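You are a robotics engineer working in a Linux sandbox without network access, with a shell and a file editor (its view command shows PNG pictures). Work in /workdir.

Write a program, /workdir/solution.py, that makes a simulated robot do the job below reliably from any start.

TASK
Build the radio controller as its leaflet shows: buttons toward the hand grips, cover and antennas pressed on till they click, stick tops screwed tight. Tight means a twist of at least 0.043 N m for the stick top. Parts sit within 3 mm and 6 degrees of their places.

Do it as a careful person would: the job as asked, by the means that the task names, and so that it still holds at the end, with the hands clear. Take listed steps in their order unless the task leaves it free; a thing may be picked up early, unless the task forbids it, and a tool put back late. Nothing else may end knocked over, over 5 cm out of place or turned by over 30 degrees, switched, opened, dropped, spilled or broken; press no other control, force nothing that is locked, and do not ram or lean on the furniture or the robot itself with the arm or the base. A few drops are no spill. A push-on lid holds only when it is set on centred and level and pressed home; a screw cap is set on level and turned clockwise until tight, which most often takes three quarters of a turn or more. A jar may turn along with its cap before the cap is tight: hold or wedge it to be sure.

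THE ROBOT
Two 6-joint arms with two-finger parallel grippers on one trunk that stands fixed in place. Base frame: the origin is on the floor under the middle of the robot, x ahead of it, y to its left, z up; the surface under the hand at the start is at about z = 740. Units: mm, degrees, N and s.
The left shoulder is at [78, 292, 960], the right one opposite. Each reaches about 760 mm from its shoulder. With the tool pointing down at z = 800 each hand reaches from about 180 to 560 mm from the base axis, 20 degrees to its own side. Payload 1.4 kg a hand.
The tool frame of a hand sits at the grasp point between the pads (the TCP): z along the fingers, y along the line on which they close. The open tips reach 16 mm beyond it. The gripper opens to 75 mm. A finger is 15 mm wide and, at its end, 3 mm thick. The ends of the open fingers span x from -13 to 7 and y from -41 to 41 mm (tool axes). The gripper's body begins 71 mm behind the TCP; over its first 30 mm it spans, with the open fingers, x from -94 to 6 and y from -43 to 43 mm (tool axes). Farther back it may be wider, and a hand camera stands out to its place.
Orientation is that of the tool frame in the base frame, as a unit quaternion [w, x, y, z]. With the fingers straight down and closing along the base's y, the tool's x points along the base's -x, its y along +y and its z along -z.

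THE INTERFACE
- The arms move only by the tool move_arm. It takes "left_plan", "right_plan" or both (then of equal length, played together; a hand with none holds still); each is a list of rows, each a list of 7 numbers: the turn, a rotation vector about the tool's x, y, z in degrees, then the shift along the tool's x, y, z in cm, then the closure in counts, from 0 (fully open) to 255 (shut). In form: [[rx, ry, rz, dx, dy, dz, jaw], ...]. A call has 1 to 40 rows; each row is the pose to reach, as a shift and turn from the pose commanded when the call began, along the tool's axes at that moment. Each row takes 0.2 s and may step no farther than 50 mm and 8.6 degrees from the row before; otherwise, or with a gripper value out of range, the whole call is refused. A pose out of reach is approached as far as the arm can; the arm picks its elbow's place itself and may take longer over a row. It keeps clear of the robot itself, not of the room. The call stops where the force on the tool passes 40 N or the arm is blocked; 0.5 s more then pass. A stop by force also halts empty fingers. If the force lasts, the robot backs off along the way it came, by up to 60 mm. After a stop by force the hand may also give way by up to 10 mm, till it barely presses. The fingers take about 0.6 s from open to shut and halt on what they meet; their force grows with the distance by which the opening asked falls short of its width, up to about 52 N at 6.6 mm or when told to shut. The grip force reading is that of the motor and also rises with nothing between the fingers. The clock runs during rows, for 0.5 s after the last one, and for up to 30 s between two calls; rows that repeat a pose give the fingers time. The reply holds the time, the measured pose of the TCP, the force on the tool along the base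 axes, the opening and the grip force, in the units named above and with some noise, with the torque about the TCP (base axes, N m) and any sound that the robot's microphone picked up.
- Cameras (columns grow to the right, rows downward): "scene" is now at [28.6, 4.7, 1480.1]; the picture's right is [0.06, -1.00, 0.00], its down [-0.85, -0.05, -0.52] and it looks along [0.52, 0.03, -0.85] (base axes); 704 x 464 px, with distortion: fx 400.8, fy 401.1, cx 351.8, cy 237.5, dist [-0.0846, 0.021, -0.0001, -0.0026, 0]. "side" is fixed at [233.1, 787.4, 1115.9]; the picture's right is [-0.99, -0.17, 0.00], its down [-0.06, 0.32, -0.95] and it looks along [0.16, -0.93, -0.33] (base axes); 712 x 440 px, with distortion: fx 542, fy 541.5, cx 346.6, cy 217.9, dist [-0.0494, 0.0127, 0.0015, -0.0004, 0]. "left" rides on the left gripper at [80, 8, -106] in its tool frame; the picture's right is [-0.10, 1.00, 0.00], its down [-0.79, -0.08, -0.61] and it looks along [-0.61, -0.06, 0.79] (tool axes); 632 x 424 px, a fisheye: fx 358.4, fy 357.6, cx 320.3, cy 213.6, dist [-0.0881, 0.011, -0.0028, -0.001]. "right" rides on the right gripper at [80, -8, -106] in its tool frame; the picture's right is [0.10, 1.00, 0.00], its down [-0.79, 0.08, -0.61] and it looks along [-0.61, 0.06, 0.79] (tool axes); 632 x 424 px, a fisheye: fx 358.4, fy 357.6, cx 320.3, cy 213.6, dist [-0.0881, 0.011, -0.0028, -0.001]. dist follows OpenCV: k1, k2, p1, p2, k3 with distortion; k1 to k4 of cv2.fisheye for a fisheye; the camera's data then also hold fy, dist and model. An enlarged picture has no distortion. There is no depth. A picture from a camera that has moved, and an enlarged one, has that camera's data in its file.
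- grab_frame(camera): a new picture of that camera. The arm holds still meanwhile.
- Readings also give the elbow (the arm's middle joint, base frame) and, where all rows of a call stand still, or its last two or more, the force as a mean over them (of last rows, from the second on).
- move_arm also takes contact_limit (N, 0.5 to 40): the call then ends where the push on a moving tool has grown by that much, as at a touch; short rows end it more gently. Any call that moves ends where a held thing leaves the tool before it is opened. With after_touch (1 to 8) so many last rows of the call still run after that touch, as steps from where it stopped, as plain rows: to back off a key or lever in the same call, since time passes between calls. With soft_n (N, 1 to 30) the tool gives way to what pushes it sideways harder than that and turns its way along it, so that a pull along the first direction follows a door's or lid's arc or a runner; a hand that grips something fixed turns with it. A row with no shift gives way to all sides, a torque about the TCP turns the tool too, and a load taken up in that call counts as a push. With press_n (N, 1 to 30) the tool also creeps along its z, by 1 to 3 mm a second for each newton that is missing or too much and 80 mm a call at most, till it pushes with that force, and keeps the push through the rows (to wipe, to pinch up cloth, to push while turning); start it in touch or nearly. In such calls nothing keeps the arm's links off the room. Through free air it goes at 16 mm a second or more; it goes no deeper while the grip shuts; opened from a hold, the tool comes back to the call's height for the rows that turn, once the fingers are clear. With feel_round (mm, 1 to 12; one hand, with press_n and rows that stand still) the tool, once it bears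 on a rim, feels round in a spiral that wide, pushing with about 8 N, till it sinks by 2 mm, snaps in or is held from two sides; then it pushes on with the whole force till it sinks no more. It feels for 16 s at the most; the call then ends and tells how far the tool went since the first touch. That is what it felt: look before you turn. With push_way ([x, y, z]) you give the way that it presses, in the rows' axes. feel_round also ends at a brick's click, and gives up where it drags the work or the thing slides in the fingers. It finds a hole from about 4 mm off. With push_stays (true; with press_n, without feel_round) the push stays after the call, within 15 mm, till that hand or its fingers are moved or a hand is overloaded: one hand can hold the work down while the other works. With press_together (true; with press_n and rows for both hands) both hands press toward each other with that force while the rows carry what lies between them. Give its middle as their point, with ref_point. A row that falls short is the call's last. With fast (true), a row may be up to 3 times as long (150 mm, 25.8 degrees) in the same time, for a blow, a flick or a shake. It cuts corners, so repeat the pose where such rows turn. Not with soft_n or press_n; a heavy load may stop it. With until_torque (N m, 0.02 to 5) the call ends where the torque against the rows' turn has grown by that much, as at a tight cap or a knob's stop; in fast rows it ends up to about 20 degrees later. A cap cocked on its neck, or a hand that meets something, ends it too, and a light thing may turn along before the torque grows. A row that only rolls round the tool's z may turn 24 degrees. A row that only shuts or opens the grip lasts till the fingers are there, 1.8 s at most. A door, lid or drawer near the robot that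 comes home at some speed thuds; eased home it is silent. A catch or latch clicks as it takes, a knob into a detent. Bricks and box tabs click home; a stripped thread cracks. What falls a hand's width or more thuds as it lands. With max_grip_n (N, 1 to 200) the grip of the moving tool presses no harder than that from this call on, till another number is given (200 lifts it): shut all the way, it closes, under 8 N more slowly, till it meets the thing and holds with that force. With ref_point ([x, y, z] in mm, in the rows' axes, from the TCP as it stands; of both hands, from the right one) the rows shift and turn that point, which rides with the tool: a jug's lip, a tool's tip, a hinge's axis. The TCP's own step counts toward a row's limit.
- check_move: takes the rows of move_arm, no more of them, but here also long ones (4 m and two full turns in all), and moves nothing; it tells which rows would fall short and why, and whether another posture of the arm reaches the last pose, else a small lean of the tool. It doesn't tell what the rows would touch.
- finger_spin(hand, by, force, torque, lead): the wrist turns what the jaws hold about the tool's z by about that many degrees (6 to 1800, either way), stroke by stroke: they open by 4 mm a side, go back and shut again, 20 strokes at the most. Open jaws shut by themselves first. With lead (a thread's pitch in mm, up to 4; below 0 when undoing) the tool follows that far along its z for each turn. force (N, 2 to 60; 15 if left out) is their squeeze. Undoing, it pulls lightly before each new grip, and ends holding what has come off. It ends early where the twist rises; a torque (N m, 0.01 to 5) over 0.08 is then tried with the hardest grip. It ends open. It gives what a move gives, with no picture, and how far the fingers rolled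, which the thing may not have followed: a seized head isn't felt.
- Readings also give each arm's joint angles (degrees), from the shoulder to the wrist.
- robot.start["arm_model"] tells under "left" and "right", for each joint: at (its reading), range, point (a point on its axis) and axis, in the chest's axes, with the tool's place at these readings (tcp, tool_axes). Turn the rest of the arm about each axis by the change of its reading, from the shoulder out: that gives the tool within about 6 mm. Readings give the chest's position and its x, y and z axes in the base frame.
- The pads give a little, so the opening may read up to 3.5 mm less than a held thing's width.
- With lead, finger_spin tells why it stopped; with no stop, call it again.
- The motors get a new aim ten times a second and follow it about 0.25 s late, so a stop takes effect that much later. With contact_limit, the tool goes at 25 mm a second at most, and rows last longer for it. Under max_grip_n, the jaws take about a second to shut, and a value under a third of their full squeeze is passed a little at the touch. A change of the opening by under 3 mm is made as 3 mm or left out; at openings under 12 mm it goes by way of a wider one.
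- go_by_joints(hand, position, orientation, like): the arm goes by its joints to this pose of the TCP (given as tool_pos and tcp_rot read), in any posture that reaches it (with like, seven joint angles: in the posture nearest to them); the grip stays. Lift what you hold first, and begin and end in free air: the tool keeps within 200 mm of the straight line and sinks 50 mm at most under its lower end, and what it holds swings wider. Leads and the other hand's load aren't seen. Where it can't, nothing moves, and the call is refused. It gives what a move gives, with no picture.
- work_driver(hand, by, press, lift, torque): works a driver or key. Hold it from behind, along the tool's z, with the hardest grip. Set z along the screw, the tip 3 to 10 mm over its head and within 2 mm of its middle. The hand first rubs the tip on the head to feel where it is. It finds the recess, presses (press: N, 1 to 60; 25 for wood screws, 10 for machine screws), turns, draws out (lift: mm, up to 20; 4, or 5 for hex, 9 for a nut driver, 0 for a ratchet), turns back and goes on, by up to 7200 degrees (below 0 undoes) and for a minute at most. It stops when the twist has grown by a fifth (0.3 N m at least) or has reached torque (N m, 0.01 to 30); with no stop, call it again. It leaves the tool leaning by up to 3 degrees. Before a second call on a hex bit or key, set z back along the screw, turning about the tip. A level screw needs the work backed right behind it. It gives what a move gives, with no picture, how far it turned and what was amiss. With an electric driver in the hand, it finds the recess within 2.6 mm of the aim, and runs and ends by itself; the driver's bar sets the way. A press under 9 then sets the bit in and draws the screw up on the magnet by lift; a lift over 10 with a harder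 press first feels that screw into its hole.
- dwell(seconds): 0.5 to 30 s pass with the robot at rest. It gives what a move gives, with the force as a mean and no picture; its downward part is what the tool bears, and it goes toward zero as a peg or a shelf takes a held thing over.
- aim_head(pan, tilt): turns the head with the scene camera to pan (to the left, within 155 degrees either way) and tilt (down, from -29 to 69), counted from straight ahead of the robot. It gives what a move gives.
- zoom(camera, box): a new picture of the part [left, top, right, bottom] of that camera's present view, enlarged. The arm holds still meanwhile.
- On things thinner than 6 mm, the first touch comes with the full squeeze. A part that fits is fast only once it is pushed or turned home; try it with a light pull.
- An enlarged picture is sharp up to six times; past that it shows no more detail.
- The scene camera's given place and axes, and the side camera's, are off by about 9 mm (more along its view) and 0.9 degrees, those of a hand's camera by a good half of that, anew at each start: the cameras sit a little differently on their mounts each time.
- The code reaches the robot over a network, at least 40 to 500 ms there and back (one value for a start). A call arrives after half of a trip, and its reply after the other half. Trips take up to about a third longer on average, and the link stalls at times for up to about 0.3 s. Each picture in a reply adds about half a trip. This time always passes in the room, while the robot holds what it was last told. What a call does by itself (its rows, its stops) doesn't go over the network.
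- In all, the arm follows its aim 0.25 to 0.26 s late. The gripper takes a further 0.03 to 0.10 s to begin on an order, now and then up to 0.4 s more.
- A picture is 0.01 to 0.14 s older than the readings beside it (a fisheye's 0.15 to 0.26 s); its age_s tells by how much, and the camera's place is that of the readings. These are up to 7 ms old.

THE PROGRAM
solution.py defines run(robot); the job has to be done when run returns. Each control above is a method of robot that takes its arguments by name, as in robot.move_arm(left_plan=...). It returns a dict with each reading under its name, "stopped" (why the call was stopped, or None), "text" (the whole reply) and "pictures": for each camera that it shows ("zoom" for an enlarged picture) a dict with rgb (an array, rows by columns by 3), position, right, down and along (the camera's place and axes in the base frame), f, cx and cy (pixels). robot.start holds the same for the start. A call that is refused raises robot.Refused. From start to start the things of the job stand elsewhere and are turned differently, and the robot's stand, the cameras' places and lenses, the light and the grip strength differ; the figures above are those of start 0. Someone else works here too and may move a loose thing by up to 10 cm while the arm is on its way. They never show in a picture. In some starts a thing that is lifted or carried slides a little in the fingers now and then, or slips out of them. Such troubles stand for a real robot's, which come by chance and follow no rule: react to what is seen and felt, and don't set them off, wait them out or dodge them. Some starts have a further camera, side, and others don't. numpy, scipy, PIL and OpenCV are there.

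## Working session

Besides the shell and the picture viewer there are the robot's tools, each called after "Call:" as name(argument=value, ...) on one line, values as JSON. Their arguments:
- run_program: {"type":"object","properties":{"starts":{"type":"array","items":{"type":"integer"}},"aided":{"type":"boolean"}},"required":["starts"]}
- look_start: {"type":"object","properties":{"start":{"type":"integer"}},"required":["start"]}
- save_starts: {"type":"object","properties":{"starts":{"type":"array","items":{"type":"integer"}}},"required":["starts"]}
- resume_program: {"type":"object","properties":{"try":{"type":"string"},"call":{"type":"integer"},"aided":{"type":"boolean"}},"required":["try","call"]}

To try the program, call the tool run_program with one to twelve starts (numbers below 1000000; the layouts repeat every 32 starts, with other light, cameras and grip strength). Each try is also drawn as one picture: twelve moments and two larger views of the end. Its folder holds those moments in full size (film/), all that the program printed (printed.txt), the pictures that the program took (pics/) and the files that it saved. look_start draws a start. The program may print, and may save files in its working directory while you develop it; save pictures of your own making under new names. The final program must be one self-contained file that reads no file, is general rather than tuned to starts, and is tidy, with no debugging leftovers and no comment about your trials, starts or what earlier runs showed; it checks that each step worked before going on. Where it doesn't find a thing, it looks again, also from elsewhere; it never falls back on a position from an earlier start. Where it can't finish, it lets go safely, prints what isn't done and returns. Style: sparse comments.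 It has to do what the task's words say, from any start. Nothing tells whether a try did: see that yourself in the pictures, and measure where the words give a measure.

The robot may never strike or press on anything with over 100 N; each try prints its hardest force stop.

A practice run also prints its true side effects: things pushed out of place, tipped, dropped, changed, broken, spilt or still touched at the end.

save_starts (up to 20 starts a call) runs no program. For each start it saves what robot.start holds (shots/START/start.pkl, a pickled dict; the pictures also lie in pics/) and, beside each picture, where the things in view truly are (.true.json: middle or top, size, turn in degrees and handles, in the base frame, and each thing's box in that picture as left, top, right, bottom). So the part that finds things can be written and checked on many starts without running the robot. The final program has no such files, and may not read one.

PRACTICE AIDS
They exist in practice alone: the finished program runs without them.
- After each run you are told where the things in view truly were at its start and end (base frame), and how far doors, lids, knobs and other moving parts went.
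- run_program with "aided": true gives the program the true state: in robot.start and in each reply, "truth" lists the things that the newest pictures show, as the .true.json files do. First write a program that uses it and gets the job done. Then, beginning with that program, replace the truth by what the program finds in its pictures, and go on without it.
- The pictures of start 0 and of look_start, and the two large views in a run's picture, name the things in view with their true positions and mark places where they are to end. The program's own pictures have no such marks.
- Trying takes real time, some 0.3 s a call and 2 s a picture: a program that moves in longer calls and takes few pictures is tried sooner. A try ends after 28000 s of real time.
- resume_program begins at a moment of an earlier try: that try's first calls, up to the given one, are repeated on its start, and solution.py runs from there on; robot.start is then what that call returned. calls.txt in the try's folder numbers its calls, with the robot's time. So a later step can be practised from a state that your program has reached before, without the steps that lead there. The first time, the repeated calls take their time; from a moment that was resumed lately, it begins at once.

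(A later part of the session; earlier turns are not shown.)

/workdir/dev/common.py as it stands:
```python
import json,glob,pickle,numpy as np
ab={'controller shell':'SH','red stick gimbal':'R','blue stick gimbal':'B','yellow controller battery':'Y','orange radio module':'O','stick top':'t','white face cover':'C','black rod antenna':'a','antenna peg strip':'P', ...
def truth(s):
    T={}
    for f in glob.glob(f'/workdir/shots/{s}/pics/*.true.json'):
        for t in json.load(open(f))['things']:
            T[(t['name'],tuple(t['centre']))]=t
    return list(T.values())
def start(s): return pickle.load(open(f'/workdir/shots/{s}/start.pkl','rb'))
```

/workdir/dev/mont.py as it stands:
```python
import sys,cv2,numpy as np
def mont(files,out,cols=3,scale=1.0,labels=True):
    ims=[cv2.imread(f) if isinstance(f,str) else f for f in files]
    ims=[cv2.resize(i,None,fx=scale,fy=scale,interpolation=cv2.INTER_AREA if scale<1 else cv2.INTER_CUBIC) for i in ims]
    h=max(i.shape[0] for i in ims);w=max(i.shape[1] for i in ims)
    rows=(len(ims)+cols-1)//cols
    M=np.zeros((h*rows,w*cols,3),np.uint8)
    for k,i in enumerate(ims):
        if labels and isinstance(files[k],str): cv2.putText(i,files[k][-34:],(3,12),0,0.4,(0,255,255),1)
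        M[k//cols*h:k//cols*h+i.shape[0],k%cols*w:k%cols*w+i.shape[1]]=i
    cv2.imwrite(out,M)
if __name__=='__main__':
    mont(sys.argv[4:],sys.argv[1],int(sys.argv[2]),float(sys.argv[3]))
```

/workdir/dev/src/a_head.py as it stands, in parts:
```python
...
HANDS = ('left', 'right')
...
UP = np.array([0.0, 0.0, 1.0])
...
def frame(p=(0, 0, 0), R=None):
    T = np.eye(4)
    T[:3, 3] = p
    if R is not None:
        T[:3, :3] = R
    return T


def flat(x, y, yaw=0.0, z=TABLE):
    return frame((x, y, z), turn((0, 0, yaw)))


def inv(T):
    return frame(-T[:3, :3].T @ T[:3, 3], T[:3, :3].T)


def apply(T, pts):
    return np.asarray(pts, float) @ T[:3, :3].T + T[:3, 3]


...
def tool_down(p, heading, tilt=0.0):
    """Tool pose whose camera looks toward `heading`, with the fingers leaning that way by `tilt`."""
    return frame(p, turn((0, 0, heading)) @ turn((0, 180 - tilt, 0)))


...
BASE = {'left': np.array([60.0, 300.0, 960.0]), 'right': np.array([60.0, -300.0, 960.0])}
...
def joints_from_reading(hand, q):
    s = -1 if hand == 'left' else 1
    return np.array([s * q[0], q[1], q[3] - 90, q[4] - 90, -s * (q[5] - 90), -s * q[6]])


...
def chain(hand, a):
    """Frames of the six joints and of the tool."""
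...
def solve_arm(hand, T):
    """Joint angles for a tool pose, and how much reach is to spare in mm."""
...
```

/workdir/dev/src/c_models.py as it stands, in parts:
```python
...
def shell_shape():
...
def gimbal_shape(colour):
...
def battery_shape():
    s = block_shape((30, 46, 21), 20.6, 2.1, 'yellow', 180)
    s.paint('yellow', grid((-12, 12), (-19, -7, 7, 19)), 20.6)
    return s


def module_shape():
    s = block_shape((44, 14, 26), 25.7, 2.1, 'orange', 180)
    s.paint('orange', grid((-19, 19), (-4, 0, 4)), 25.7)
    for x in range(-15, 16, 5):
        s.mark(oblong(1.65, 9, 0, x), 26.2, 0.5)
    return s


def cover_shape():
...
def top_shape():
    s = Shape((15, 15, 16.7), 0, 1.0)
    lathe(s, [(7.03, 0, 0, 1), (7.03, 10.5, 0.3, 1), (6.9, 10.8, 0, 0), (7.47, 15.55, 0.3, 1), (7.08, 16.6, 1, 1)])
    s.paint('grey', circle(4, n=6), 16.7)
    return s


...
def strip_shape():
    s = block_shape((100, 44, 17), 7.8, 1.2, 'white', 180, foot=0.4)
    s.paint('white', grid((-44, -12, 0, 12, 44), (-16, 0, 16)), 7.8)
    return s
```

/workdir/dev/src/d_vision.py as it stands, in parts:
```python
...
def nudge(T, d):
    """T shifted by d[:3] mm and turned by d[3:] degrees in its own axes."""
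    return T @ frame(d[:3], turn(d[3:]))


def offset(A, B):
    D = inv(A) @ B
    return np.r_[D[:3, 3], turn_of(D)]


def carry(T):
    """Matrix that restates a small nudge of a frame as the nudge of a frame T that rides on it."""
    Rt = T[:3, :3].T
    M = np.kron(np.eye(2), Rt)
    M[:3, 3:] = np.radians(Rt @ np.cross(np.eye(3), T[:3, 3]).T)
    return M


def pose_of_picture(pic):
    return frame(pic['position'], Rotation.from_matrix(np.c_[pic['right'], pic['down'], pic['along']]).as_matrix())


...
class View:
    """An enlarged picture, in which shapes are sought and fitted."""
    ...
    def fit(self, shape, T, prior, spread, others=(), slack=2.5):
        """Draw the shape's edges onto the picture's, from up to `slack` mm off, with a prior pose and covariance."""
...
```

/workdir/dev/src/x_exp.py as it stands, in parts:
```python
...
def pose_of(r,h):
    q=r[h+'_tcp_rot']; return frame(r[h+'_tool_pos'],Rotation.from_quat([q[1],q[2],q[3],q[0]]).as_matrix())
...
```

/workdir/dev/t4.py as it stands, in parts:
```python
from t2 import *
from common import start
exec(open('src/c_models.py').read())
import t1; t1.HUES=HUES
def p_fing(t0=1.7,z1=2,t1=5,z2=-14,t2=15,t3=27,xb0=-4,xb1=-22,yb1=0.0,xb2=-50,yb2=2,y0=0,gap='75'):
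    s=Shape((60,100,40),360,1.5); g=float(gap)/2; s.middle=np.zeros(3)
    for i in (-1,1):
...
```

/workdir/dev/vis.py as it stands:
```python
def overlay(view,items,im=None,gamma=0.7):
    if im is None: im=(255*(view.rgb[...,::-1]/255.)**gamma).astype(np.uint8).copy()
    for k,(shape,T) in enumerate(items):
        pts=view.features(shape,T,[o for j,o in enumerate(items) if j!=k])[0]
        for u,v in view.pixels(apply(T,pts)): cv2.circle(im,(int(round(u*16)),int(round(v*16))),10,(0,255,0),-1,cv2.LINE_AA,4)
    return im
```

```bash
cd /workdir; cat dev/t1.py dev/t2.py dev/e3.py dev/t5.py; ls runs
```

```text
for f in ('src/a_head.py','src/x_exp.py','src/b_shapes.py','src/d_vision.py','pmodels.py','vis.py'): exec(open(f).read())
from mont import mont
from common import truth
from functools import partial
PM={'controller shell':p_shell,'white face cover':p_cover,'red stick gimbal':p_gimbal,'blue stick gimbal':partial(p_gimbal,c='blue'),'yellow controller battery':p_battery,'orange radio module':p_module,'stick top':p_top,'antenna peg strip':p_strip}
def tpose(t):
    T=flat(*t['centre'][:2],t['yaw'])
    return T@frame((0,3,0)) if t['name']=='controller shell' else T
if __name__=='__main__':
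    SH={k:f() for k,f in PM.items()}; out=[]; ims=[]
    for run,s in (('007',31),('007',23),('005',28)):
        L=pickle.load(open(f'../runs/{run}_start{s}/log.pkl','rb'))
        tr={}
        for t in truth(s): tr.setdefault(t['name'],[]).append(t)
        for i,l in enumerate(L):
            n=l['tag'] or 'controller shell'
            if n not in SH or l['box'] is None: continue
            v=View(l['p']); C=pose_of_picture(l['p']); sh=SH[n]; t0=time.time()
            c=[t for t in l['truth'] if t['name']==n] or tr[n]
            t=min(c,key=lambda t:norm(v.pixels(apply(inv(C),t['centre']))-v.size/2))
            T=inv(C)@tpose(t)
            sc,T1=max((v.search(sh,nudge(T,np.array([0,0,0,0,0,y])),25) for y in (-4,0,4)),key=lambda a:a[0])
            f=v.fit(sh,T1,T1,np.diag([10,10,10,4,4,4.])**2,slack=4)
            if f is None: print(s,i,n,'none'); continue
            f=v.fit(sh,f.T,f.T,np.diag([10,10,10,4,4,4.])**2,slack=2)
            if f.edges<0.5: print(s,i,l['cam'],n[:8],f'{sc:.2f} e{f.edges:.2f} c{f.colour:.2f} seen{f.seen:.2f} sc{f.scatter:.2f}',offset(T,f.T),f'{time.time()-t0:.2f}s')
            out.append(dict(s=s,i=i,n=n,l=l,T=f.T,e=f.edges,W=tpose(t)))
            if s==31 and i in (0,2,4,12,14,18,23,29,30,31,34,36): ims.append(overlay(v,[(sh,f.T)]))
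    print(len(out)); pickle.dump(out,open('fits.pkl','wb')); mont(ims,'../view/m0.png',4,0.7)
from t1 import *
import inspect,sys
from scipy.spatial import cKDTree
def refine(n,f,views,fixed=(),iters=7,start={}):
    P={k:float(p.default) for k,p in inspect.signature(f).parameters.items() if not isinstance(p.default,str) and k not in fixed}; P.update(start); P0=np.array(list(P.values()))
    for it in range(iters):
        sh=f(**P); D=[]
        for k in P:
            for e in (1e-4,-1e-4):
                s2=f(**{**P,k:P[k]+e})
                if len(s2.edges)==len(sh.edges): break
            D.append((s2.edges[:,:3]-sh.edges[:,:3])/e if len(s2.edges)==len(sh.edges) else 0*sh.edges[:,:3])
        D=np.stack(D,-1); tree=cKDTree(sh.edges[:,:3]); A=np.eye(len(P))*1.0; b=A@(P0-list(P.values())); st=[]
        for d in views:
            v=d['v']; oth=d.get('others',()); r=v.fit(sh,d['T'],d.get('T0',d['T']),d.get('S',np.diag([10,10,10,4,4,4.])**2),oth,slack=1.5)
            if r is None or r.edges<0.45: continue
            d['T']=T=r.T; st.append((r.edges,r.scatter,r.colour))
            pts,tan,w,_,_=v.features(sh,T,oth); uv,nr,ln=v.lines(T,pts,tan); scale=v.f/apply(T,sh.middle)[2]
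            width=max(0.8,scale*[1,0.7,0.5,0.35,0.25,0.2,0.2,0.2,0.2,0.2][it]); pl,cl=v.crossings(uv,nr,int(2.5*width+2))
            like=cl*np.exp(-.5*(pl/width)**2); pk=like.argmax(1)[:,None]; miss=np.take_along_axis(pl,pk,1)[:,0]; w=w*np.take_along_axis(like,pk,1)[:,0]
            cam=apply(T,pts); pull=np.c_[nr,-(nr*cam[:,:2]).sum(1)/cam[:,2]]*(v.f/cam[:,2:])@T[:3,:3]
            J=np.c_[pull,np.radians(np.cross(pts,pull))]; K=np.einsum('ni,nik->nk',pull,D[tree.query(pts)[1]])
            S=np.linalg.inv(d['S']) if 'S' in d else 1e-3*np.eye(6); g=S@offset(T,d['T0']) if 'S' in d else 0
            H=np.linalg.inv(J.T@(J*w[:,None])+S); B=K.T@(J*w[:,None])
            A+=K.T@(K*w[:,None])-B@H@B.T; b+=K.T@(w*miss)-B@H@(J.T@(w*miss)+g)
        for k,dv in zip(list(P),np.linalg.solve(A,b)): P[k]+=float(np.clip(dv,-1,1))
    print(n,len(st),np.mean(st,0),' '.join(f'{k}={v:.2f}'+(f'(±{e:.1f})' if e>0.1 else '') for (k,v),e in zip(P.items(),np.sqrt(np.diag(np.linalg.inv(A))))))
    return P
if __name__=='__main__':
    F=pickle.load(open('fits.pkl','rb'))
    for n,f in PM.items():
        if len(sys.argv)>1 and not any(a in n for a in sys.argv[1:]): continue
        V=[dict(d,v=View(d['l']['p'])) for d in F if d['n']==n and d['e']>0.5]
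        refine(n,f,V)
def run(robot):
    x=X(robot); sh=np.array(x.T['controller shell'][0]['centre'])
    if abs(sh[0]-444)<2: return noise(x,sh)
    if abs(sh[0]-408)<2: return grip(x)
    h='right'
    x.gj('left',tool_down((280,330,980),0)); x.gj(h,tool_down((300,-330,1000),0))
    for n,rad in (('controller shell',95),('white face cover',80),('red stick gimbal',40),('blue stick gimbal',40),('yellow controller battery',40),('orange radio module',40),('stick top',40),('antenna peg strip',80),('radio controller leaflet',260)):
        for cam in ('scene','side'): look(x,cam,np.array(x.T[n][0]['centre'])+[0,0,35*(n[0]=='a')],rad,n)
    for n,rad,dz in (('controller shell',95,110),('red stick gimbal',38,70),('blue stick gimbal',38,70),('white face cover',80,90),('orange radio module',32,60),('stick top',20,60),('antenna peg strip',70,140),('yellow controller battery',34,60)):
        c=np.array(x.T[n][0]['centre']); d=c-BASE[h]; hd=np.degrees(np.arctan2(d[1],d[0]))
        for dh,tl in ((0,5),(65,0),(-65,0),(40,25),(-40,25)):
            T=tool_down(c,hd+dh,tl)@frame(np.array([0.6,0,-0.8])*(dz+tl*1.5))
            a,sp=solve_arm(h,T)
            if sp<10 or (a>JOINT_HIGH-3).any() or (a<JOINT_LOW+3).any() or apply(T,(100,0,-120))[0]<170: continue
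            if T[2,3]<870 and min(norm(T[:2,3]-t['centre'][:2]) for t in x.T['black rod antenna'])<90: continue
            try:
                if x.cmd[h][2,3]<900: x.gj(h,raised(x.cmd[h],905-x.cmd[h][2,3]))
                x.gj(h,raised(T,max(0,905-T[2,3]))); x.gj(h,T)
            except robot.Refused as e: print(n,e); continue
            look(x,h,c+[0,0,35*(n[0]=='a')],rad*1.1+8,n)
    x.save()
def grip(x):
    x.gj('right',tool_down((280,-300,1000),0)); h='left'
    for hd in (0,90):
        x.gj(h,tool_down((260,330,980),hd))
        for jaw in (0,255):
            x.go(h,x.cmd[h],jaw=jaw); print(x.r['left_finger_gap'])
            look(x,'side',(260,330,1080),150,'all'); look(x,'side',(260,330,1010),55,'fingers')
    for jaw in (0,64,128,191,220,255):
        x.go(h,x.cmd[h],jaw=jaw); print(jaw,x.r['left_finger_gap'],x.r['left_grip_force']); x.pic(h,[190,130,450,390],'self')
    x.save()
def noise(x,sh):
    h='left'; x.gj('right',tool_down((280,-310,980),0))
    d=sh-BASE[h]; hd=np.degrees(np.arctan2(d[1],d[0]))
    T0=tool_down(sh+[0,0,100],hd); x.gj(h,T0)
    P=lambda:np.array(x.r[h+'_tool_pos'])
    for st in (0.04,0.1,0.25,0.45,0.9,2,5):
        x.gj(h,T0); Q=[P()]
        for i in range(10): x.go(h,raised(x.cmd[h],-st)); Q.append(P())
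        Q=np.array(Q); print('step',st,np.diff(Q,axis=0).std(0),Q[-1]-Q[0])
    for name,k,st in (('slow',dict(step=1),5),('hold',dict(hold=3),5),('cl',dict(contact_limit=10),5),('press',dict(press_n=3,hold=0),0),('press8',dict(press_n=8,hold=0),0)):
        x.gj(h,T0); Q=[P()]
        for i in range(8):
            x.go(h,raised(x.cmd[h],-st),**k); Q.append(P())
            if Q[-1][2]<805: break
        Q=np.array(Q); print(name,np.diff(Q,axis=0).std(0),np.round(Q-Q[0],1).tolist(),notes(x.r))
from t4 import *
F=pickle.load(open('fits.pkl','rb'))
for d in F:
    l=d['l']; h=l['cam']
    if h in HANDS and d['e']>0.6 and d['n'][:4] in('cont','whit','red ','blue'):
        M=pose_of(l['r'],h); X=inv(M)@pose_of_picture(l['p']); Tt=d['W']@inv(d['T'])@inv(X)
        print(d['s'],h[0],d['n'][:4],joints_from_reading(h,l['r'][h+'_joint angles']).round(0),'tool',offset(M,Tt),'base',Tt[:3,3]-M[:3,3],turn_of(Tt@inv(M)))
003_start0
005_start28
006_start10
006_start28
006_start5
007_start0
007_start10
007_start23
007_start31
```

View /workdir/start0/pics/000_scene.png

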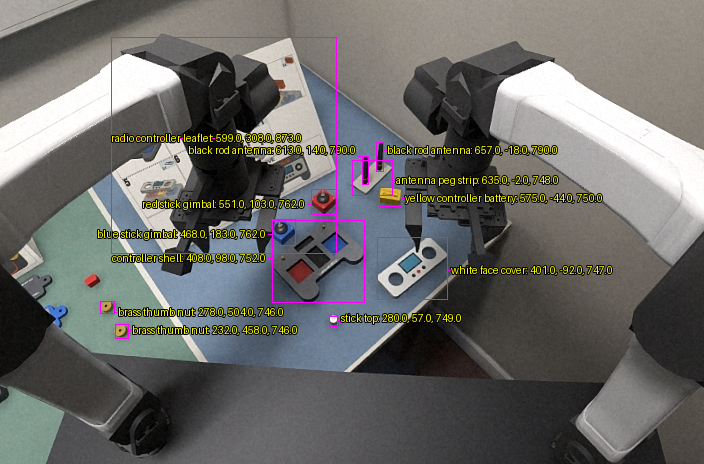

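View /workdir/start0/pics/000_left.png

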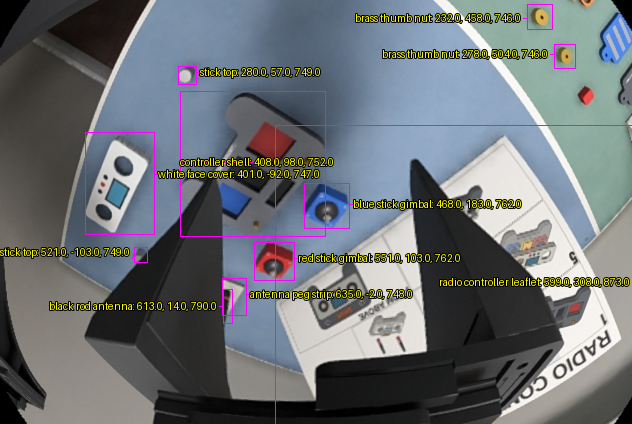

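```bash
cd /workdir/dev; cat > t6.py <<'EOF'
for f in ('src/a_head.py','src/x_exp.py','src/b_shapes.py','src/c_models.py','src/d_vision.py','vis.py'): exec(open(f).read())
import os
SH={'controller shell':shell_shape(),'white face cover':cover_shape(),'red stick gimbal':gimbal_shape('red'),'blue stick gimbal':gimbal_shape('blue'),'yellow controller battery':battery_shape(),'orange radio module':module_shape(),'stick top':top_shape(),'antenna peg strip':strip_shape()}
if not os.path.exists('fits2.pkl'):
    F=pickle.load(open('fits.pkl','rb')); D=[]
    for d in F:
        l=d['l']; h=l['cam']
        if h not in HANDS or d['e']<0.5: continue
        v=View(l['p']); r=v.fit(SH[d['n']],d['T'],d['T'],np.diag([10,10,10,4,4,4.])**2,slack=2)
        if r is None or r.edges<0.55: continue
        M=pose_of(l['r'],h)
        D.append(dict(s=d['s'],h=h,n=d['n'],W=d['W'],a=joints_from_reading(h,l['r'][h+'_joint angles']),M=M,X=inv(M)@pose_of_picture(l['p']),fit=(r.T,r.root,r.rest),e=r.edges))
    pickle.dump(D,open('fits2.pkl','wb'))
D=pickle.load(open('fits2.pkl','rb'))
def loads(h,a):
    C=chain(h,a); ax=[2,1,1,1,0,2]
    pts=[(0.5*(C[1]+C[2])[:3,3],1.5,1),(0.5*(C[2]+C[3])[:3,3],1.0,2),(C[4][:3,3],0.45,3),(apply(C[6],(-35,0,-100)),0.9,5)]
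    return np.array([sum(m*9.81e-3*np.cross(p-C[j][:3,3],-UP)@C[j][:3,ax[j]] for p,m,k in pts if k>=j) for j in range(6)])
for key in sorted({(d['s'],d['h']) for d in D}):
    V=[d for d in D if (d['s'],d['h'])==key]
    if len(V)<8: continue
    obj=sorted({tuple(d['W'][:2,3]) for d in V})
    for d in V:
        a=solve_arm(d['h'],d['M'])[0]; d['da']=a-d['a']; d['a']=a; d['g']=loads(d['h'],a)
    print(key,len(V),'ik diff',np.abs([d['da'] for d in V]).max(0),'loads',np.mean([d['g'] for d in V],0),np.std([d['g'] for d in V],0))
    for name,sig in (('offs',[2]*6+[0]*6+[0]*6+[0]*6),('offs+sag',[2]*6+[0,.3,.3,1,1,1]+[0]*12),('offs+scale',[2]*6+[0]*6+[.01]*6+[0]*6),('offs+base',[2]*6+[0]*12+[3,3,3,.5,.5,.5]),('all',[2]*6+[0,.3,.3,1,1,1]+[.01]*6+[3,3,3,.5,.5,.5])):
        sig=np.r_[sig,[4.3]*3,[.4]*3,[.3,.3,.3]*len(obj)]
        def res(u,full=False):
            x=u*sig; out=[u]; Q=[]
            for d in V:
                k=obj.index(tuple(d['W'][:2,3])); o=x[30+3*k:33+3*k]
                a=d['a']+x[:6]+x[6:12]*d['g']+x[12:18]*d['a']; C=chain(d['h'],a); B=nudge(frame(BASE[d['h']]),x[18:24])@frame(-BASE[d['h']])
                W=d['W']@flat(*o,0); T=inv(B@C[6]@nudge(d['X'],x[24:30]))@W
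                J=np.array([carry(inv(C[j])@W)[:,3+ax] for j,ax in enumerate([2,1,1,1,0,2])]).T
                T0,root,rest=d['fit']; e=root@offset(T0,T)-rest; A=root@J*0.2
                S=np.eye(6)*4+A@A.T; out.append(np.linalg.solve(np.linalg.cholesky(S),e)); Q.append(np.r_[0.2*A.T@np.linalg.solve(S,e),4*np.linalg.solve(S,e)])
            return np.array(Q) if full else np.concatenate(out)
        r=least_squares(res,np.zeros(len(sig)),max_nfev=6); x=r.x*sig
        print(' ',name,'chi',round(2*r.cost),'of',6*len(V),'off',x[:6],'sag',x[7:12],'mount',x[24:30],'\n      jit',res(r.x,True).std(0))
        if name=='all': print('   scale',x[12:18]*100,'base',x[18:24])
EOF
time python3 t6.py
```

```text
(23, 'right') 21 ik diff [0.06 0.1  0.12 0.23 0.11 0.1 ] loads [0.   6.67 3.88 0.06 0.01 0.  ] [0.   2.   0.36 0.15 0.09 0.  ]
  offs chi 1230 of 126 off [ 0.99 -3.23  5.98 -8.84 -0.69 -3.09] sag [-0.  0.  0.  0.  0.] mount [ -2.05   4.98 -12.68  -0.39  -0.11   0.12] 
      jit [0.98 0.42 0.27 0.28 0.56 0.14 2.71 3.03 3.58 1.9  0.66 0.47]
  offs+sag chi 1116 of 126 off [ 1.01 -6.86  5.67 -7.59 -0.61 -3.03] sag [ 0.39  0.01 -0.34 -0.31  0.03] mount [-2.19  1.59 -8.53 -0.29 -0.16  0.07] 
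      jit [0.96 0.25 0.16 0.3  0.56 0.16 2.51 2.91 3.62 2.12 0.6  0.45]
  offs+scale chi 422 of 126 off [ 0.01 -4.66  6.04 -7.9  -0.34 -2.72] sag [-0.  0. -0. -0. -0.] mount [ -1.4    4.03 -10.06  -0.4   -0.15   0.06] 
      jit [0.23 0.23 0.16 0.25 0.16 0.2  2.01 2.82 2.17 2.01 0.34 0.24]
  offs+base chi 121 of 126 off [-0.06 -0.49  0.37 -5.99  0.21 -1.94] sag [-0.  0.  0. -0.  0.] mount [-1.    0.78 -5.97 -0.19 -0.08  0.07] 
      jit [0.08 0.13 0.08 0.09 0.07 0.05 0.87 1.2  0.78 0.52 0.15 0.08]
  all chi 99 of 126 off [-0.18 -2.41  0.98 -5.74  0.06 -1.92] sag [0.12 0.   0.35 0.66 0.01] mount [-1.13 -0.18 -4.79 -0.22 -0.08  0.06] 
      jit [0.08 0.07 0.04 0.08 0.04 0.06 0.79 1.2  0.85 0.6  0.1  0.08]
   scale [ 0.92  0.66 -0.11 -0.15 -0.5  -0.  ] base [-20.67  -0.07  -0.5   -0.1   -0.18  -0.  ]
(28, 'right') 14 ik diff [0.05 0.1  0.16 0.17 0.11 0.09] loads [ 0.    7.14  3.86 -0.06 -0.01 -0.  ] [0.   1.57 0.14 0.28 0.04 0.  ]
  offs chi 33 of 84 off [ 0.51  0.69 -0.58  0.82 -2.81 -2.13] sag [ 0.  0. -0.  0. -0.] mount [ 0.52 -0.01 -7.43  0.36  0.01  0.11] 
      jit [0.1  0.09 0.1  0.12 0.05 0.07 0.74 0.66 0.64 0.63 0.36 0.15]
  offs+sag chi 27 of 84 off [ 0.55  0.92 -0.28  1.04 -2.84 -2.19] sag [-0.05 -0.1   0.65 -0.12 -0.  ] mount [ 0.47 -0.72 -6.81  0.34  0.02  0.12] 
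      jit [0.1  0.07 0.06 0.1  0.05 0.07 0.71 0.7  0.51 0.66 0.3  0.12]
  offs+scale chi 25 of 84 off [ 0.58  0.61 -0.77  0.69 -2.82 -2.2 ] sag [ 0. -0.  0.  0.  0.] mount [ 0.5  -1.04 -6.59  0.38  0.01  0.11] 
      jit [0.09 0.06 0.05 0.1  0.05 0.06 0.7  0.7  0.49 0.56 0.28 0.13]
  offs+base chi 28 of 84 off [ 0.62  0.3   0.27  0.46 -2.5  -2.23] sag [ 0.  0.  0. -0.  0.] mount [ 0.54 -0.62 -7.07  0.3   0.01  0.12] 
      jit [0.1  0.07 0.07 0.11 0.05 0.07 0.74 0.47 0.63 0.65 0.29 0.14]
  all chi 23 of 84 off [ 0.69  0.35  0.11  0.54 -2.61 -2.32] sag [-0.01 -0.06  0.33 -0.09 -0.  ] mount [ 0.58 -1.75 -5.92  0.35 -0.01  0.1 ] 
      jit [0.09 0.06 0.05 0.1  0.05 0.06 0.67 0.51 0.44 0.57 0.25 0.11]
   scale [-0.08 -0.13  0.04 -0.56  0.1  -0.27] base [ 2.41  0.02  1.62 -0.18 -0.11  0.04]
(31, 'right') 19 ik diff [0.11 0.17 0.21 0.18 0.08 0.12] loads [ 0.    6.14  3.9   0.14 -0.01 -0.  ] [0.   2.27 0.44 0.16 0.1  0.  ]
  offs chi 341 of 114 off [-1.28  1.18 -2.23  3.83  0.45 -2.57] sag [ 0.  0.  0.  0. -0.] mount [-4.22 -2.61 -0.02 -0.76 -0.16  0.08] 
      jit [0.43 0.12 0.24 0.2  0.42 0.1  1.73 2.65 1.76 0.92 0.34 0.23]
  offs+sag chi 323 of 114 off [-1.27  1.36 -2.04  3.65  0.45 -2.6 ] sag [-0.02 -0.06  1.6  -0.39  0.  ] mount [-4.22 -2.64 -0.18 -0.74 -0.18  0.07] 
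      jit [0.43 0.11 0.21 0.15 0.41 0.1  1.68 2.59 1.75 1.02 0.35 0.24]
  offs+scale chi 237 of 114 off [-0.78  1.64 -1.91  2.59  0.46 -2.62] sag [ 0. -0. -0.  0.  0.] mount [-4.04 -1.9  -1.86 -0.71 -0.21  0.05] 
      jit [0.24 0.11 0.22 0.18 0.3  0.14 1.62 2.45 1.75 1.42 0.33 0.27]
  offs+base chi 84 of 114 off [-0.29  1.11  0.09  2.69  0.89 -3.4 ] sag [-0.  0.  0. -0. -0.] mount [-4.1   1.14 -3.95 -0.69 -0.3   0.03] 
      jit [0.1  0.11 0.08 0.12 0.08 0.04 1.16 1.77 1.07 0.37 0.14 0.12]
  all chi 74 of 114 off [-0.14  1.09 -0.07  2.77  0.79 -3.44] sag [ 0.01 -0.07  0.93  0.69  0.  ] mount [-4.08  0.02 -2.95 -0.73 -0.3   0.03] 
      jit [0.09 0.09 0.07 0.11 0.07 0.04 1.01 1.59 0.94 0.44 0.15 0.11]
   scale [-0.63  0.27 -0.09 -0.29 -0.27 -0.07] base [ 8.89 -3.43 -2.41  0.09 -1.26 -0.01]
real	0m43.124s
user	0m48.231s
sys	0m0.188s
```

```bash
cd /workdir/dev; python3 -c "
import pickle
from common import *
for s,run in ((23,'007'),(31,'007')):
    print(s,[(ab[t['name']],t['centre'],t['yaw']) for t in truth(s) if t['name'] in ab])
    print(start(s)['chest position'])
    L=pickle.load(open(f'../runs/{run}_start{s}/log.pkl','rb'))
    for l in L[::9]: print('  ',l['cam'],[(ab[t['name']],t['centre']) for t in l['truth'] if t['name'] in ab][:6], l['r']['chest position'])
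for s in (0,32,64,1,33): print(s,[(ab[t['name']],t['centre'],t['yaw']) for t in truth(s) if t['name'] in ab][:3])
"; cat ../runs/007_start23/calls.txt | head -5; ls ../runs/007_start23
```

```text
23 [('SH', [425.0, -209.0, 752.0], -74.0), ('R', [393.0, -67.0, 762.0], 117.0), ('B', [331.0, 6.0, 762.0], 17.0), ('Y', [427.0, -501.0, 750.0], -64.0), ('O', [257.0, -319.0, 753.0], 117.0), ('t', [324.0, -443.0, 749.0], -57.0), ('t', [271.0, -378.0, 749.0], 72.0), ('C', [278.0, -196.0, 747.0], -101.0), ('a', [385.0, -367.0, 790.0], -82.0), ('a', [393.0, -421.0, 790.0], -82.0), ('P', [389.0, -394.0, 748.0], -82.0), ('L', [691.0, -247.0, 873.0], -104.0)]
[0.0, 0.0, 960.1]
   scene [('SH', [425.0, -209.0, 752.0]), ('R', [393.0, -67.0, 762.0]), ('B', [331.0, 6.0, 762.0]), ('Y', [427.0, -501.0, 750.0]), ('O', [257.0, -319.0, 753.0]), ('t', [324.0, -443.0, 749.0])] [0.0, 0.0, 960.1]
   side [('SH', [425.0, -209.0, 752.0]), ('R', [393.0, -67.0, 762.0]), ('B', [331.0, 6.0, 762.0]), ('Y', [427.0, -501.0, 750.0]), ('O', [257.0, -319.0, 753.0]), ('t', [324.0, -443.0, 749.0])] [0.0, 0.0, 960.1]
   right [('SH', [425.0, -209.0, 752.0]), ('R', [393.0, -67.0, 762.0]), ('B', [331.0, 6.0, 762.0]), ('Y', [427.0, -501.0, 750.0]), ('O', [257.0, -319.0, 753.0]), ('t', [324.0, -443.0, 749.0])] [0.0, 0.0, 960.1]
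   right [('SH', [454.0, -231.0, 752.0]), ('R', [393.0, -67.0, 762.0]), ('B', [331.0, 6.0, 762.0]), ('Y', [427.0, -501.0, 750.0]), ('O', [257.0, -319.0, 753.0]), ('t', [324.0, -443.0, 749.0])] [0.0, 0.0, 960.1]
   right [('SH', [454.0, -231.0, 752.0]), ('R', [393.0, -67.0, 762.0]), ('B', [331.0, 6.0, 762.0]), ('Y', [427.0, -501.0, 750.0]), ('O', [257.0, -319.0, 753.0]), ('t', [324.0, -443.0, 749.0])] [0.0, 0.0, 960.1]
31 [('SH', [471.0, -177.0, 752.0], 98.0), ('R', [300.0, -49.0, 762.0], 8.0), ('B', [447.0, 36.0, 762.0], -70.0), ('Y', [295.0, -336.0, 750.0], -42.0), ('O', [235.0, -236.0, 753.0], 105.0), ('t', [238.0, -57.0, 749.0], 84.0), ('t', [427.0, -455.0, 749.0], 142.0), ('C', [324.0, -209.0, 747.0], 91.0), ('a', [444.0, -326.0, 790.0], -121.0), ('a', [417.0, -372.0, 790.0], -121.0), ('P', [430.0, -349.0, 748.0], -121.0), ('L', [688.0, -89.0, 873.0], -94.0)]
[0.0, -0.1, 960.0]
   scene [('SH', [471.0, -177.0, 752.0]), ('R', [300.0, -49.0, 762.0]), ('B', [447.0, 36.0, 762.0]), ('Y', [295.0, -336.0, 750.0]), ('O', [235.0, -236.0, 753.0]), ('t', [238.0, -57.0, 749.0])] [0.0, -0.1, 960.0]
   side [('SH', [471.0, -177.0, 752.0]), ('R', [300.0, -49.0, 762.0]), ('B', [447.0, 36.0, 762.0]), ('Y', [295.0, -336.0, 750.0]), ('O', [235.0, -236.0, 753.0]), ('t', [238.0, -57.0, 749.0])] [0.0, -0.1, 960.0]
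   right [('SH', [471.0, -177.0, 752.0]), ('R', [300.0, -49.0, 762.0]), ('B', [447.0, 36.0, 762.0]), ('Y', [295.0, -336.0, 750.0]), ('O', [235.0, -236.0, 753.0]), ('t', [238.0, -57.0, 749.0])] [0.0, -0.1, 960.0]
   right [('SH', [471.0, -177.0, 752.0]), ('R', [300.0, -49.0, 762.0]), ('B', [447.0, 36.0, 762.0]), ('Y', [295.0, -336.0, 750.0]), ('O', [235.0, -236.0, 753.0]), ('t', [238.0, -57.0, 749.0])] [0.0, -0.1, 960.0]
   right [('SH', [471.0, -177.0, 752.0]), ('R', [300.0, -49.0, 762.0]), ('B', [447.0, 36.0, 762.0]), ('Y', [295.0, -336.0, 750.0]), ('O', [235.0, -236.0, 753.0]), ('t', [238.0, -57.0, 749.0])] [0.0, -0.1, 960.0]
0 [('SH', [408.0, 98.0, 752.0], -43.0), ('R', [551.0, 103.0, 762.0], -38.0), ('B', [468.0, 183.0, 762.0], -127.0)]
32 [('SH', [408.0, 98.0, 752.0], -43.0), ('R', [551.0, 103.0, 762.0], -38.0), ('B', [468.0, 183.0, 762.0], -127.0)]
64 [('SH', [408.0, 98.0, 752.0], -43.0), ('R', [551.0, 103.0, 762.0], -38.0), ('B', [468.0, 183.0, 762.0], -127.0)]
1 [('SH', [335.0, -127.0, 752.0], -87.0), ('R', [306.0, 60.0, 762.0], -21.0), ('B', [231.0, 36.0, 762.0], 163.0)]
33 [('SH', [335.0, -127.0, 752.0], -87.0), ('R', [307.0, 60.0, 762.0], -21.0), ('B', [231.0, 36.0, 762.0], 163.0)]
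1 1.6 s go_by_joints
2 2.8 s go_by_joints
3 3.1 s zoom
4 3.6 s zoom
5 4.2 s zoom
calls.txt
film
film.png
log.pkl
pics
printed.txt
solution.py
```

```bash
cd /workdir/dev; python3 - <<'EOF'
s=open('t6.py').read()
i=s.index("    for name,sig in (("); j=s.index("\n",i)
s=s[:i]+"    for name,sig in (('offs+base',[1,1,1,3,3,3]+[0]*12+[20,20,20,0,0,0]),('sag',[1,1,1,3,3,3]+[0,.3,.3,1,1,1]+[0]*6+[20,20,20,0,0,0])):"+s[j:]
s=s.replace("        if name=='all': print('   scale',x[12:18]*100,'base',x[18:24])","""        from common import start
        sd=np.sqrt(np.diag(np.linalg.inv(r.jac.T@r.jac)))*sig
        print('   base',x[18:21],'sd',sd[18:21],'sd off',sd[:6],'sag',sd[7:12],'mount',sd[24:30])
        for T in (pose_of(start(key[0]),key[1]),tool_down((400,-180,800),0),tool_down((400,-180,800),90)):
            a=solve_arm(key[1],T)[0]; print('      err',chain(key[1],a+x[:6]+x[6:12]*loads(key[1],a))[6][:3,3]+x[18:21]-T[:3,3])""")
open('t7.py','w').write(s)
EOF
time python3 t7.py
```

```text
(23, 'right') 21 ik diff [0.06 0.1  0.12 0.23 0.11 0.1 ] loads [0.   6.67 3.88 0.06 0.01 0.  ] [0.   2.   0.36 0.15 0.09 0.  ]
  offs+base chi 59 of 126 off [-0.15 -0.47  0.16 -5.99 -0.03 -1.87] sag [-0. -0. -0. -0.  0.] mount [-1.    0.78 -5.91 -0.2  -0.03  0.05] 
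      jit [0.07 0.14 0.1  0.1  0.08 0.05 0.84 1.25 0.88 0.58 0.16 0.08]
   base [-24.84  -0.46   0.71] sd [0.74 0.6  1.95] sd off [0.12 0.17 0.28 0.29 0.11 0.42] sag [0. 0. 0. 0. 0.] mount [0.94 1.1  1.16 0.09 0.25 0.31]
      err [-2.06 -8.12 -0.99]
      err [-0.02  7.59  0.14]
      err [-2.99  9.6   2.31]
  sag chi 45 of 126 off [-0.13 -1.83 -0.   -5.36 -0.04 -1.86] sag [ 0.13 -0.    0.41  1.04  0.01] mount [-1.07 -0.09 -4.9  -0.17 -0.04  0.04] 
      jit [0.07 0.09 0.05 0.07 0.06 0.05 0.77 1.14 0.86 0.53 0.1  0.07]
   base [-24.58  -0.41  -0.95] sd [0.75 0.62 2.42] sd off [0.12 0.46 0.53 0.4  0.11 0.42] sag [0.04 0.15 0.47 0.63 1.  ] mount [0.94 1.24 1.3  0.09 0.25 0.31]
      err [-3.39 -7.37  1.18]
      err [-0.56  7.37  0.57]
      err [-3.41  9.63  3.02]
(28, 'right') 14 ik diff [0.05 0.1  0.16 0.17 0.11 0.09] loads [ 0.    7.14  3.86 -0.06 -0.01 -0.  ] [0.   1.57 0.14 0.28 0.04 0.  ]
  offs+base chi 25 of 84 off [ 0.68  0.16  0.96  0.   -2.8  -2.3 ] sag [-0.  0.  0.  0.  0.] mount [ 0.42 -2.2  -5.48  0.24  0.05  0.09] 
      jit [0.09 0.08 0.07 0.11 0.05 0.07 0.76 0.53 0.61 0.61 0.33 0.13]
   base [5.32 1.95 5.18] sd [2.35 2.95 3.83] sd off [0.51 0.38 0.67 0.51 0.22 0.6 ] sag [0. 0. 0. 0. 0.] mount [1.14 1.7  1.95 0.19 0.29 0.34]
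      err [ 1.26 -2.12  1.45]
      err [ 0.1  -2.06  0.84]
      err [-0.38 -4.28  3.26]
  sag chi 21 of 84 off [ 0.74  0.18  0.57  0.21 -2.84 -2.38] sag [-0.02  0.06  0.68 -0.02 -0.  ] mount [ 0.45 -3.28 -4.18  0.26  0.05  0.09] 
      jit [0.08 0.06 0.06 0.1  0.05 0.07 0.69 0.5  0.51 0.64 0.29 0.1 ]
   base [4.95 1.59 5.93] sd [2.69 3.11 4.33] sd off [0.52 0.83 0.81 0.66 0.22 0.61] sag [0.06 0.22 0.38 0.95 1.  ] mount [1.14 1.83 2.11 0.19 0.29 0.34]
      err [ 0.64 -2.34  2.8 ]
      err [ 0.24 -1.92  2.93]
      err [-0.38 -4.14  5.32]
(31, 'right') 19 ik diff [0.11 0.17 0.21 0.18 0.08 0.12] loads [ 0.    6.14  3.9   0.14 -0.01 -0.  ] [0.   2.27 0.44 0.16 0.1  0.  ]
  offs+base chi 118 of 114 off [-0.39 -0.09  0.42  2.65  0.57 -3.38] sag [ 0.  0. -0. -0. -0.] mount [-4.11  1.25 -4.96 -0.91 -0.29 -0.06] 
      jit [0.12 0.16 0.12 0.12 0.22 0.05 1.43 1.73 1.39 1.16 0.21 0.14]
   base [11.98 -1.94 -2.95] sd [0.81 0.66 1.55] sd off [0.13 0.17 0.25 0.28 0.1  0.42] sag [0. 0. 0. 0. 0.] mount [0.93 0.95 0.92 0.09 0.25 0.31]
      err [-0.65  3.5  -1.94]
      err [-0.45 -4.   -1.3 ]
      err [-2.79 -8.48 -2.84]
  sag chi 108 of 114 off [-0.36 -0.9   0.38  2.94  0.53 -3.42] sag [ 0.08 -0.02  0.83 -0.32  0.  ] mount [-4.16  0.99 -4.71 -0.89 -0.26 -0.04] 
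      jit [0.12 0.13 0.1  0.1  0.21 0.05 1.38 1.76 1.36 1.25 0.24 0.14]
   base [12.16 -1.93 -4.26] sd [0.83 0.67 1.94] sd off [0.13 0.41 0.5  0.37 0.1  0.42] sag [0.04 0.14 0.45 0.56 1.  ] mount [0.93 1.06 1.   0.09 0.25 0.31]
      err [-0.83  3.61 -1.09]
      err [-0.24 -3.88 -1.63]
      err [-2.55 -8.45 -2.87]
real	0m16.147s
user	0m18.169s
sys	0m0.083s
```

```bash
cd /workdir/dev
python3 - <<'EOF'
from common import *
from mont import mont
import cv2
ims=[]
for s in (31,23):
    L=pickle.load(open(f'../runs/007_start{s}/log.pkl','rb'))
    ims+=[l['p']['rgb'][...,::-1].copy() for l in L if 'leaf' in l['tag']]
ims+=[start(0)['pictures']['side']['rgb'][...,::-1].copy(),start(27)['pictures']['scene']['rgb'][...,::-1].copy()]
mont(ims,'../view/m0.png',3,0.85)
for s in range(32):
    T=truth(s); L=[t for t in T if 'radio controller leaf' in t['name']]
    if not L: print(s,'none'); continue
    L=L[0]; a=np.radians(L['yaw']); ex=np.array([np.cos(a),np.sin(a)]); ey=np.array([-ex[1],ex[0]])
    d=sorted((round(-(np.subtract(t['centre'],L['centre'])[:2]@ey)-96.5),ab[t['name']]) for t in T if t['name'] in ab and t is not L and abs(np.subtract(t['centre'],L['centre'])[:2]@ex)<260)
    print(s,L['centre'][:2],L['yaw'],L['size'] if s<2 else '',d[:3])
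EOF
```

```text
0 [599.0, 308.0] -52.0 [420.0, 193.0, 265.0] [(68, 'R'), (73, 'a'), (84, 'B')]
1 [584.0, -126.0] -91.0 [420.0, 193.0, 265.0] [(52, 't'), (97, 'a'), (107, 'P')]
2 [571.0, 346.0] -35.0  [(104, 'O'), (171, 'a'), (175, 'P')]
3 [641.0, 248.0] -44.0  [(74, 't'), (81, 'B'), (191, 'a')]
4 [573.0, 330.0] -47.0  [(54, 'Y'), (135, 'B'), (142, 'a')]
5 [702.0, 129.0] -48.0  [(57, 't'), (80, 'a'), (83, 'P')]
6 [614.0, 338.0] -53.0  [(105, 'a'), (112, 'P'), (153, 'SH')]
7 none
8 none
9 [571.0, 450.0] -42.0  [(36, 't'), (169, 'SH'), (172, 'a')]
10 [618.0, 305.0] -32.0  [(93, 't'), (105, 'B'), (130, 'a')]
11 [595.0, 387.0] -35.0  [(90, 'O'), (110, 'R'), (169, 'a')]
12 [680.0, 254.0] -37.0  [(93, 'Y'), (95, 'B'), (149, 'a')]
13 [596.0, -399.0] -84.0  [(124, 'SH'), (217, 't'), (221, 'a')]
14 [596.0, 258.0] -60.0  [(112, 'SH'), (164, 'B'), (218, 'Y')]
15 [606.0, 315.0] -45.0  [(56, 'O'), (70, 'R'), (143, 't')]
16 [570.0, 307.0] -49.0  [(78, 'Y'), (141, 'SH'), (163, 'B')]
17 [608.0, 382.0] -55.0  [(83, 'O'), (95, 'R'), (170, 'a')]
18 [677.0, 235.0] -36.0  [(127, 'B'), (138, 'SH'), (149, 'O')]
19 [682.0, 291.0] -48.0  [(78, 't'), (85, 'B'), (169, 'SH')]
20 [595.0, 283.0] -51.0  [(51, 'O'), (157, 'a'), (166, 'SH')]
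21 [641.0, 266.0] -57.0  [(109, 't'), (133, 'a'), (140, 'P')]
22 [621.0, 258.0] -38.0  [(90, 't'), (92, 'B'), (122, 'SH')]
23 [691.0, -247.0] -104.0  [(151, 'a'), (161, 'P'), (171, 'SH')]
24 [693.0, 294.0] -50.0  [(76, 'a'), (89, 'P'), (98, 'Y')]
25 [638.0, 244.0] -41.0  [(62, 'a'), (73, 'P'), (84, 'a')]
26 [591.0, 343.0] -49.0  [(121, 'a'), (137, 'SH'), (224, 'R')]
27 [630.0, 238.0] -48.0  [(118, 'B'), (125, 'R'), (131, 'SH')]
28 [639.0, -92.0] -78.0  [(67, 'R'), (110, 'O'), (199, 'SH')]
29 [663.0, 216.0] -44.0  [(57, 'B'), (60, 'R'), (60, 'a')]
30 [683.0, 241.0] -38.0  [(66, 'B'), (107, 't'), (128, 'a')]
31 [688.0, -89.0] -94.0  [(114, 'SH'), (130, 'a'), (153, 'B')]
```

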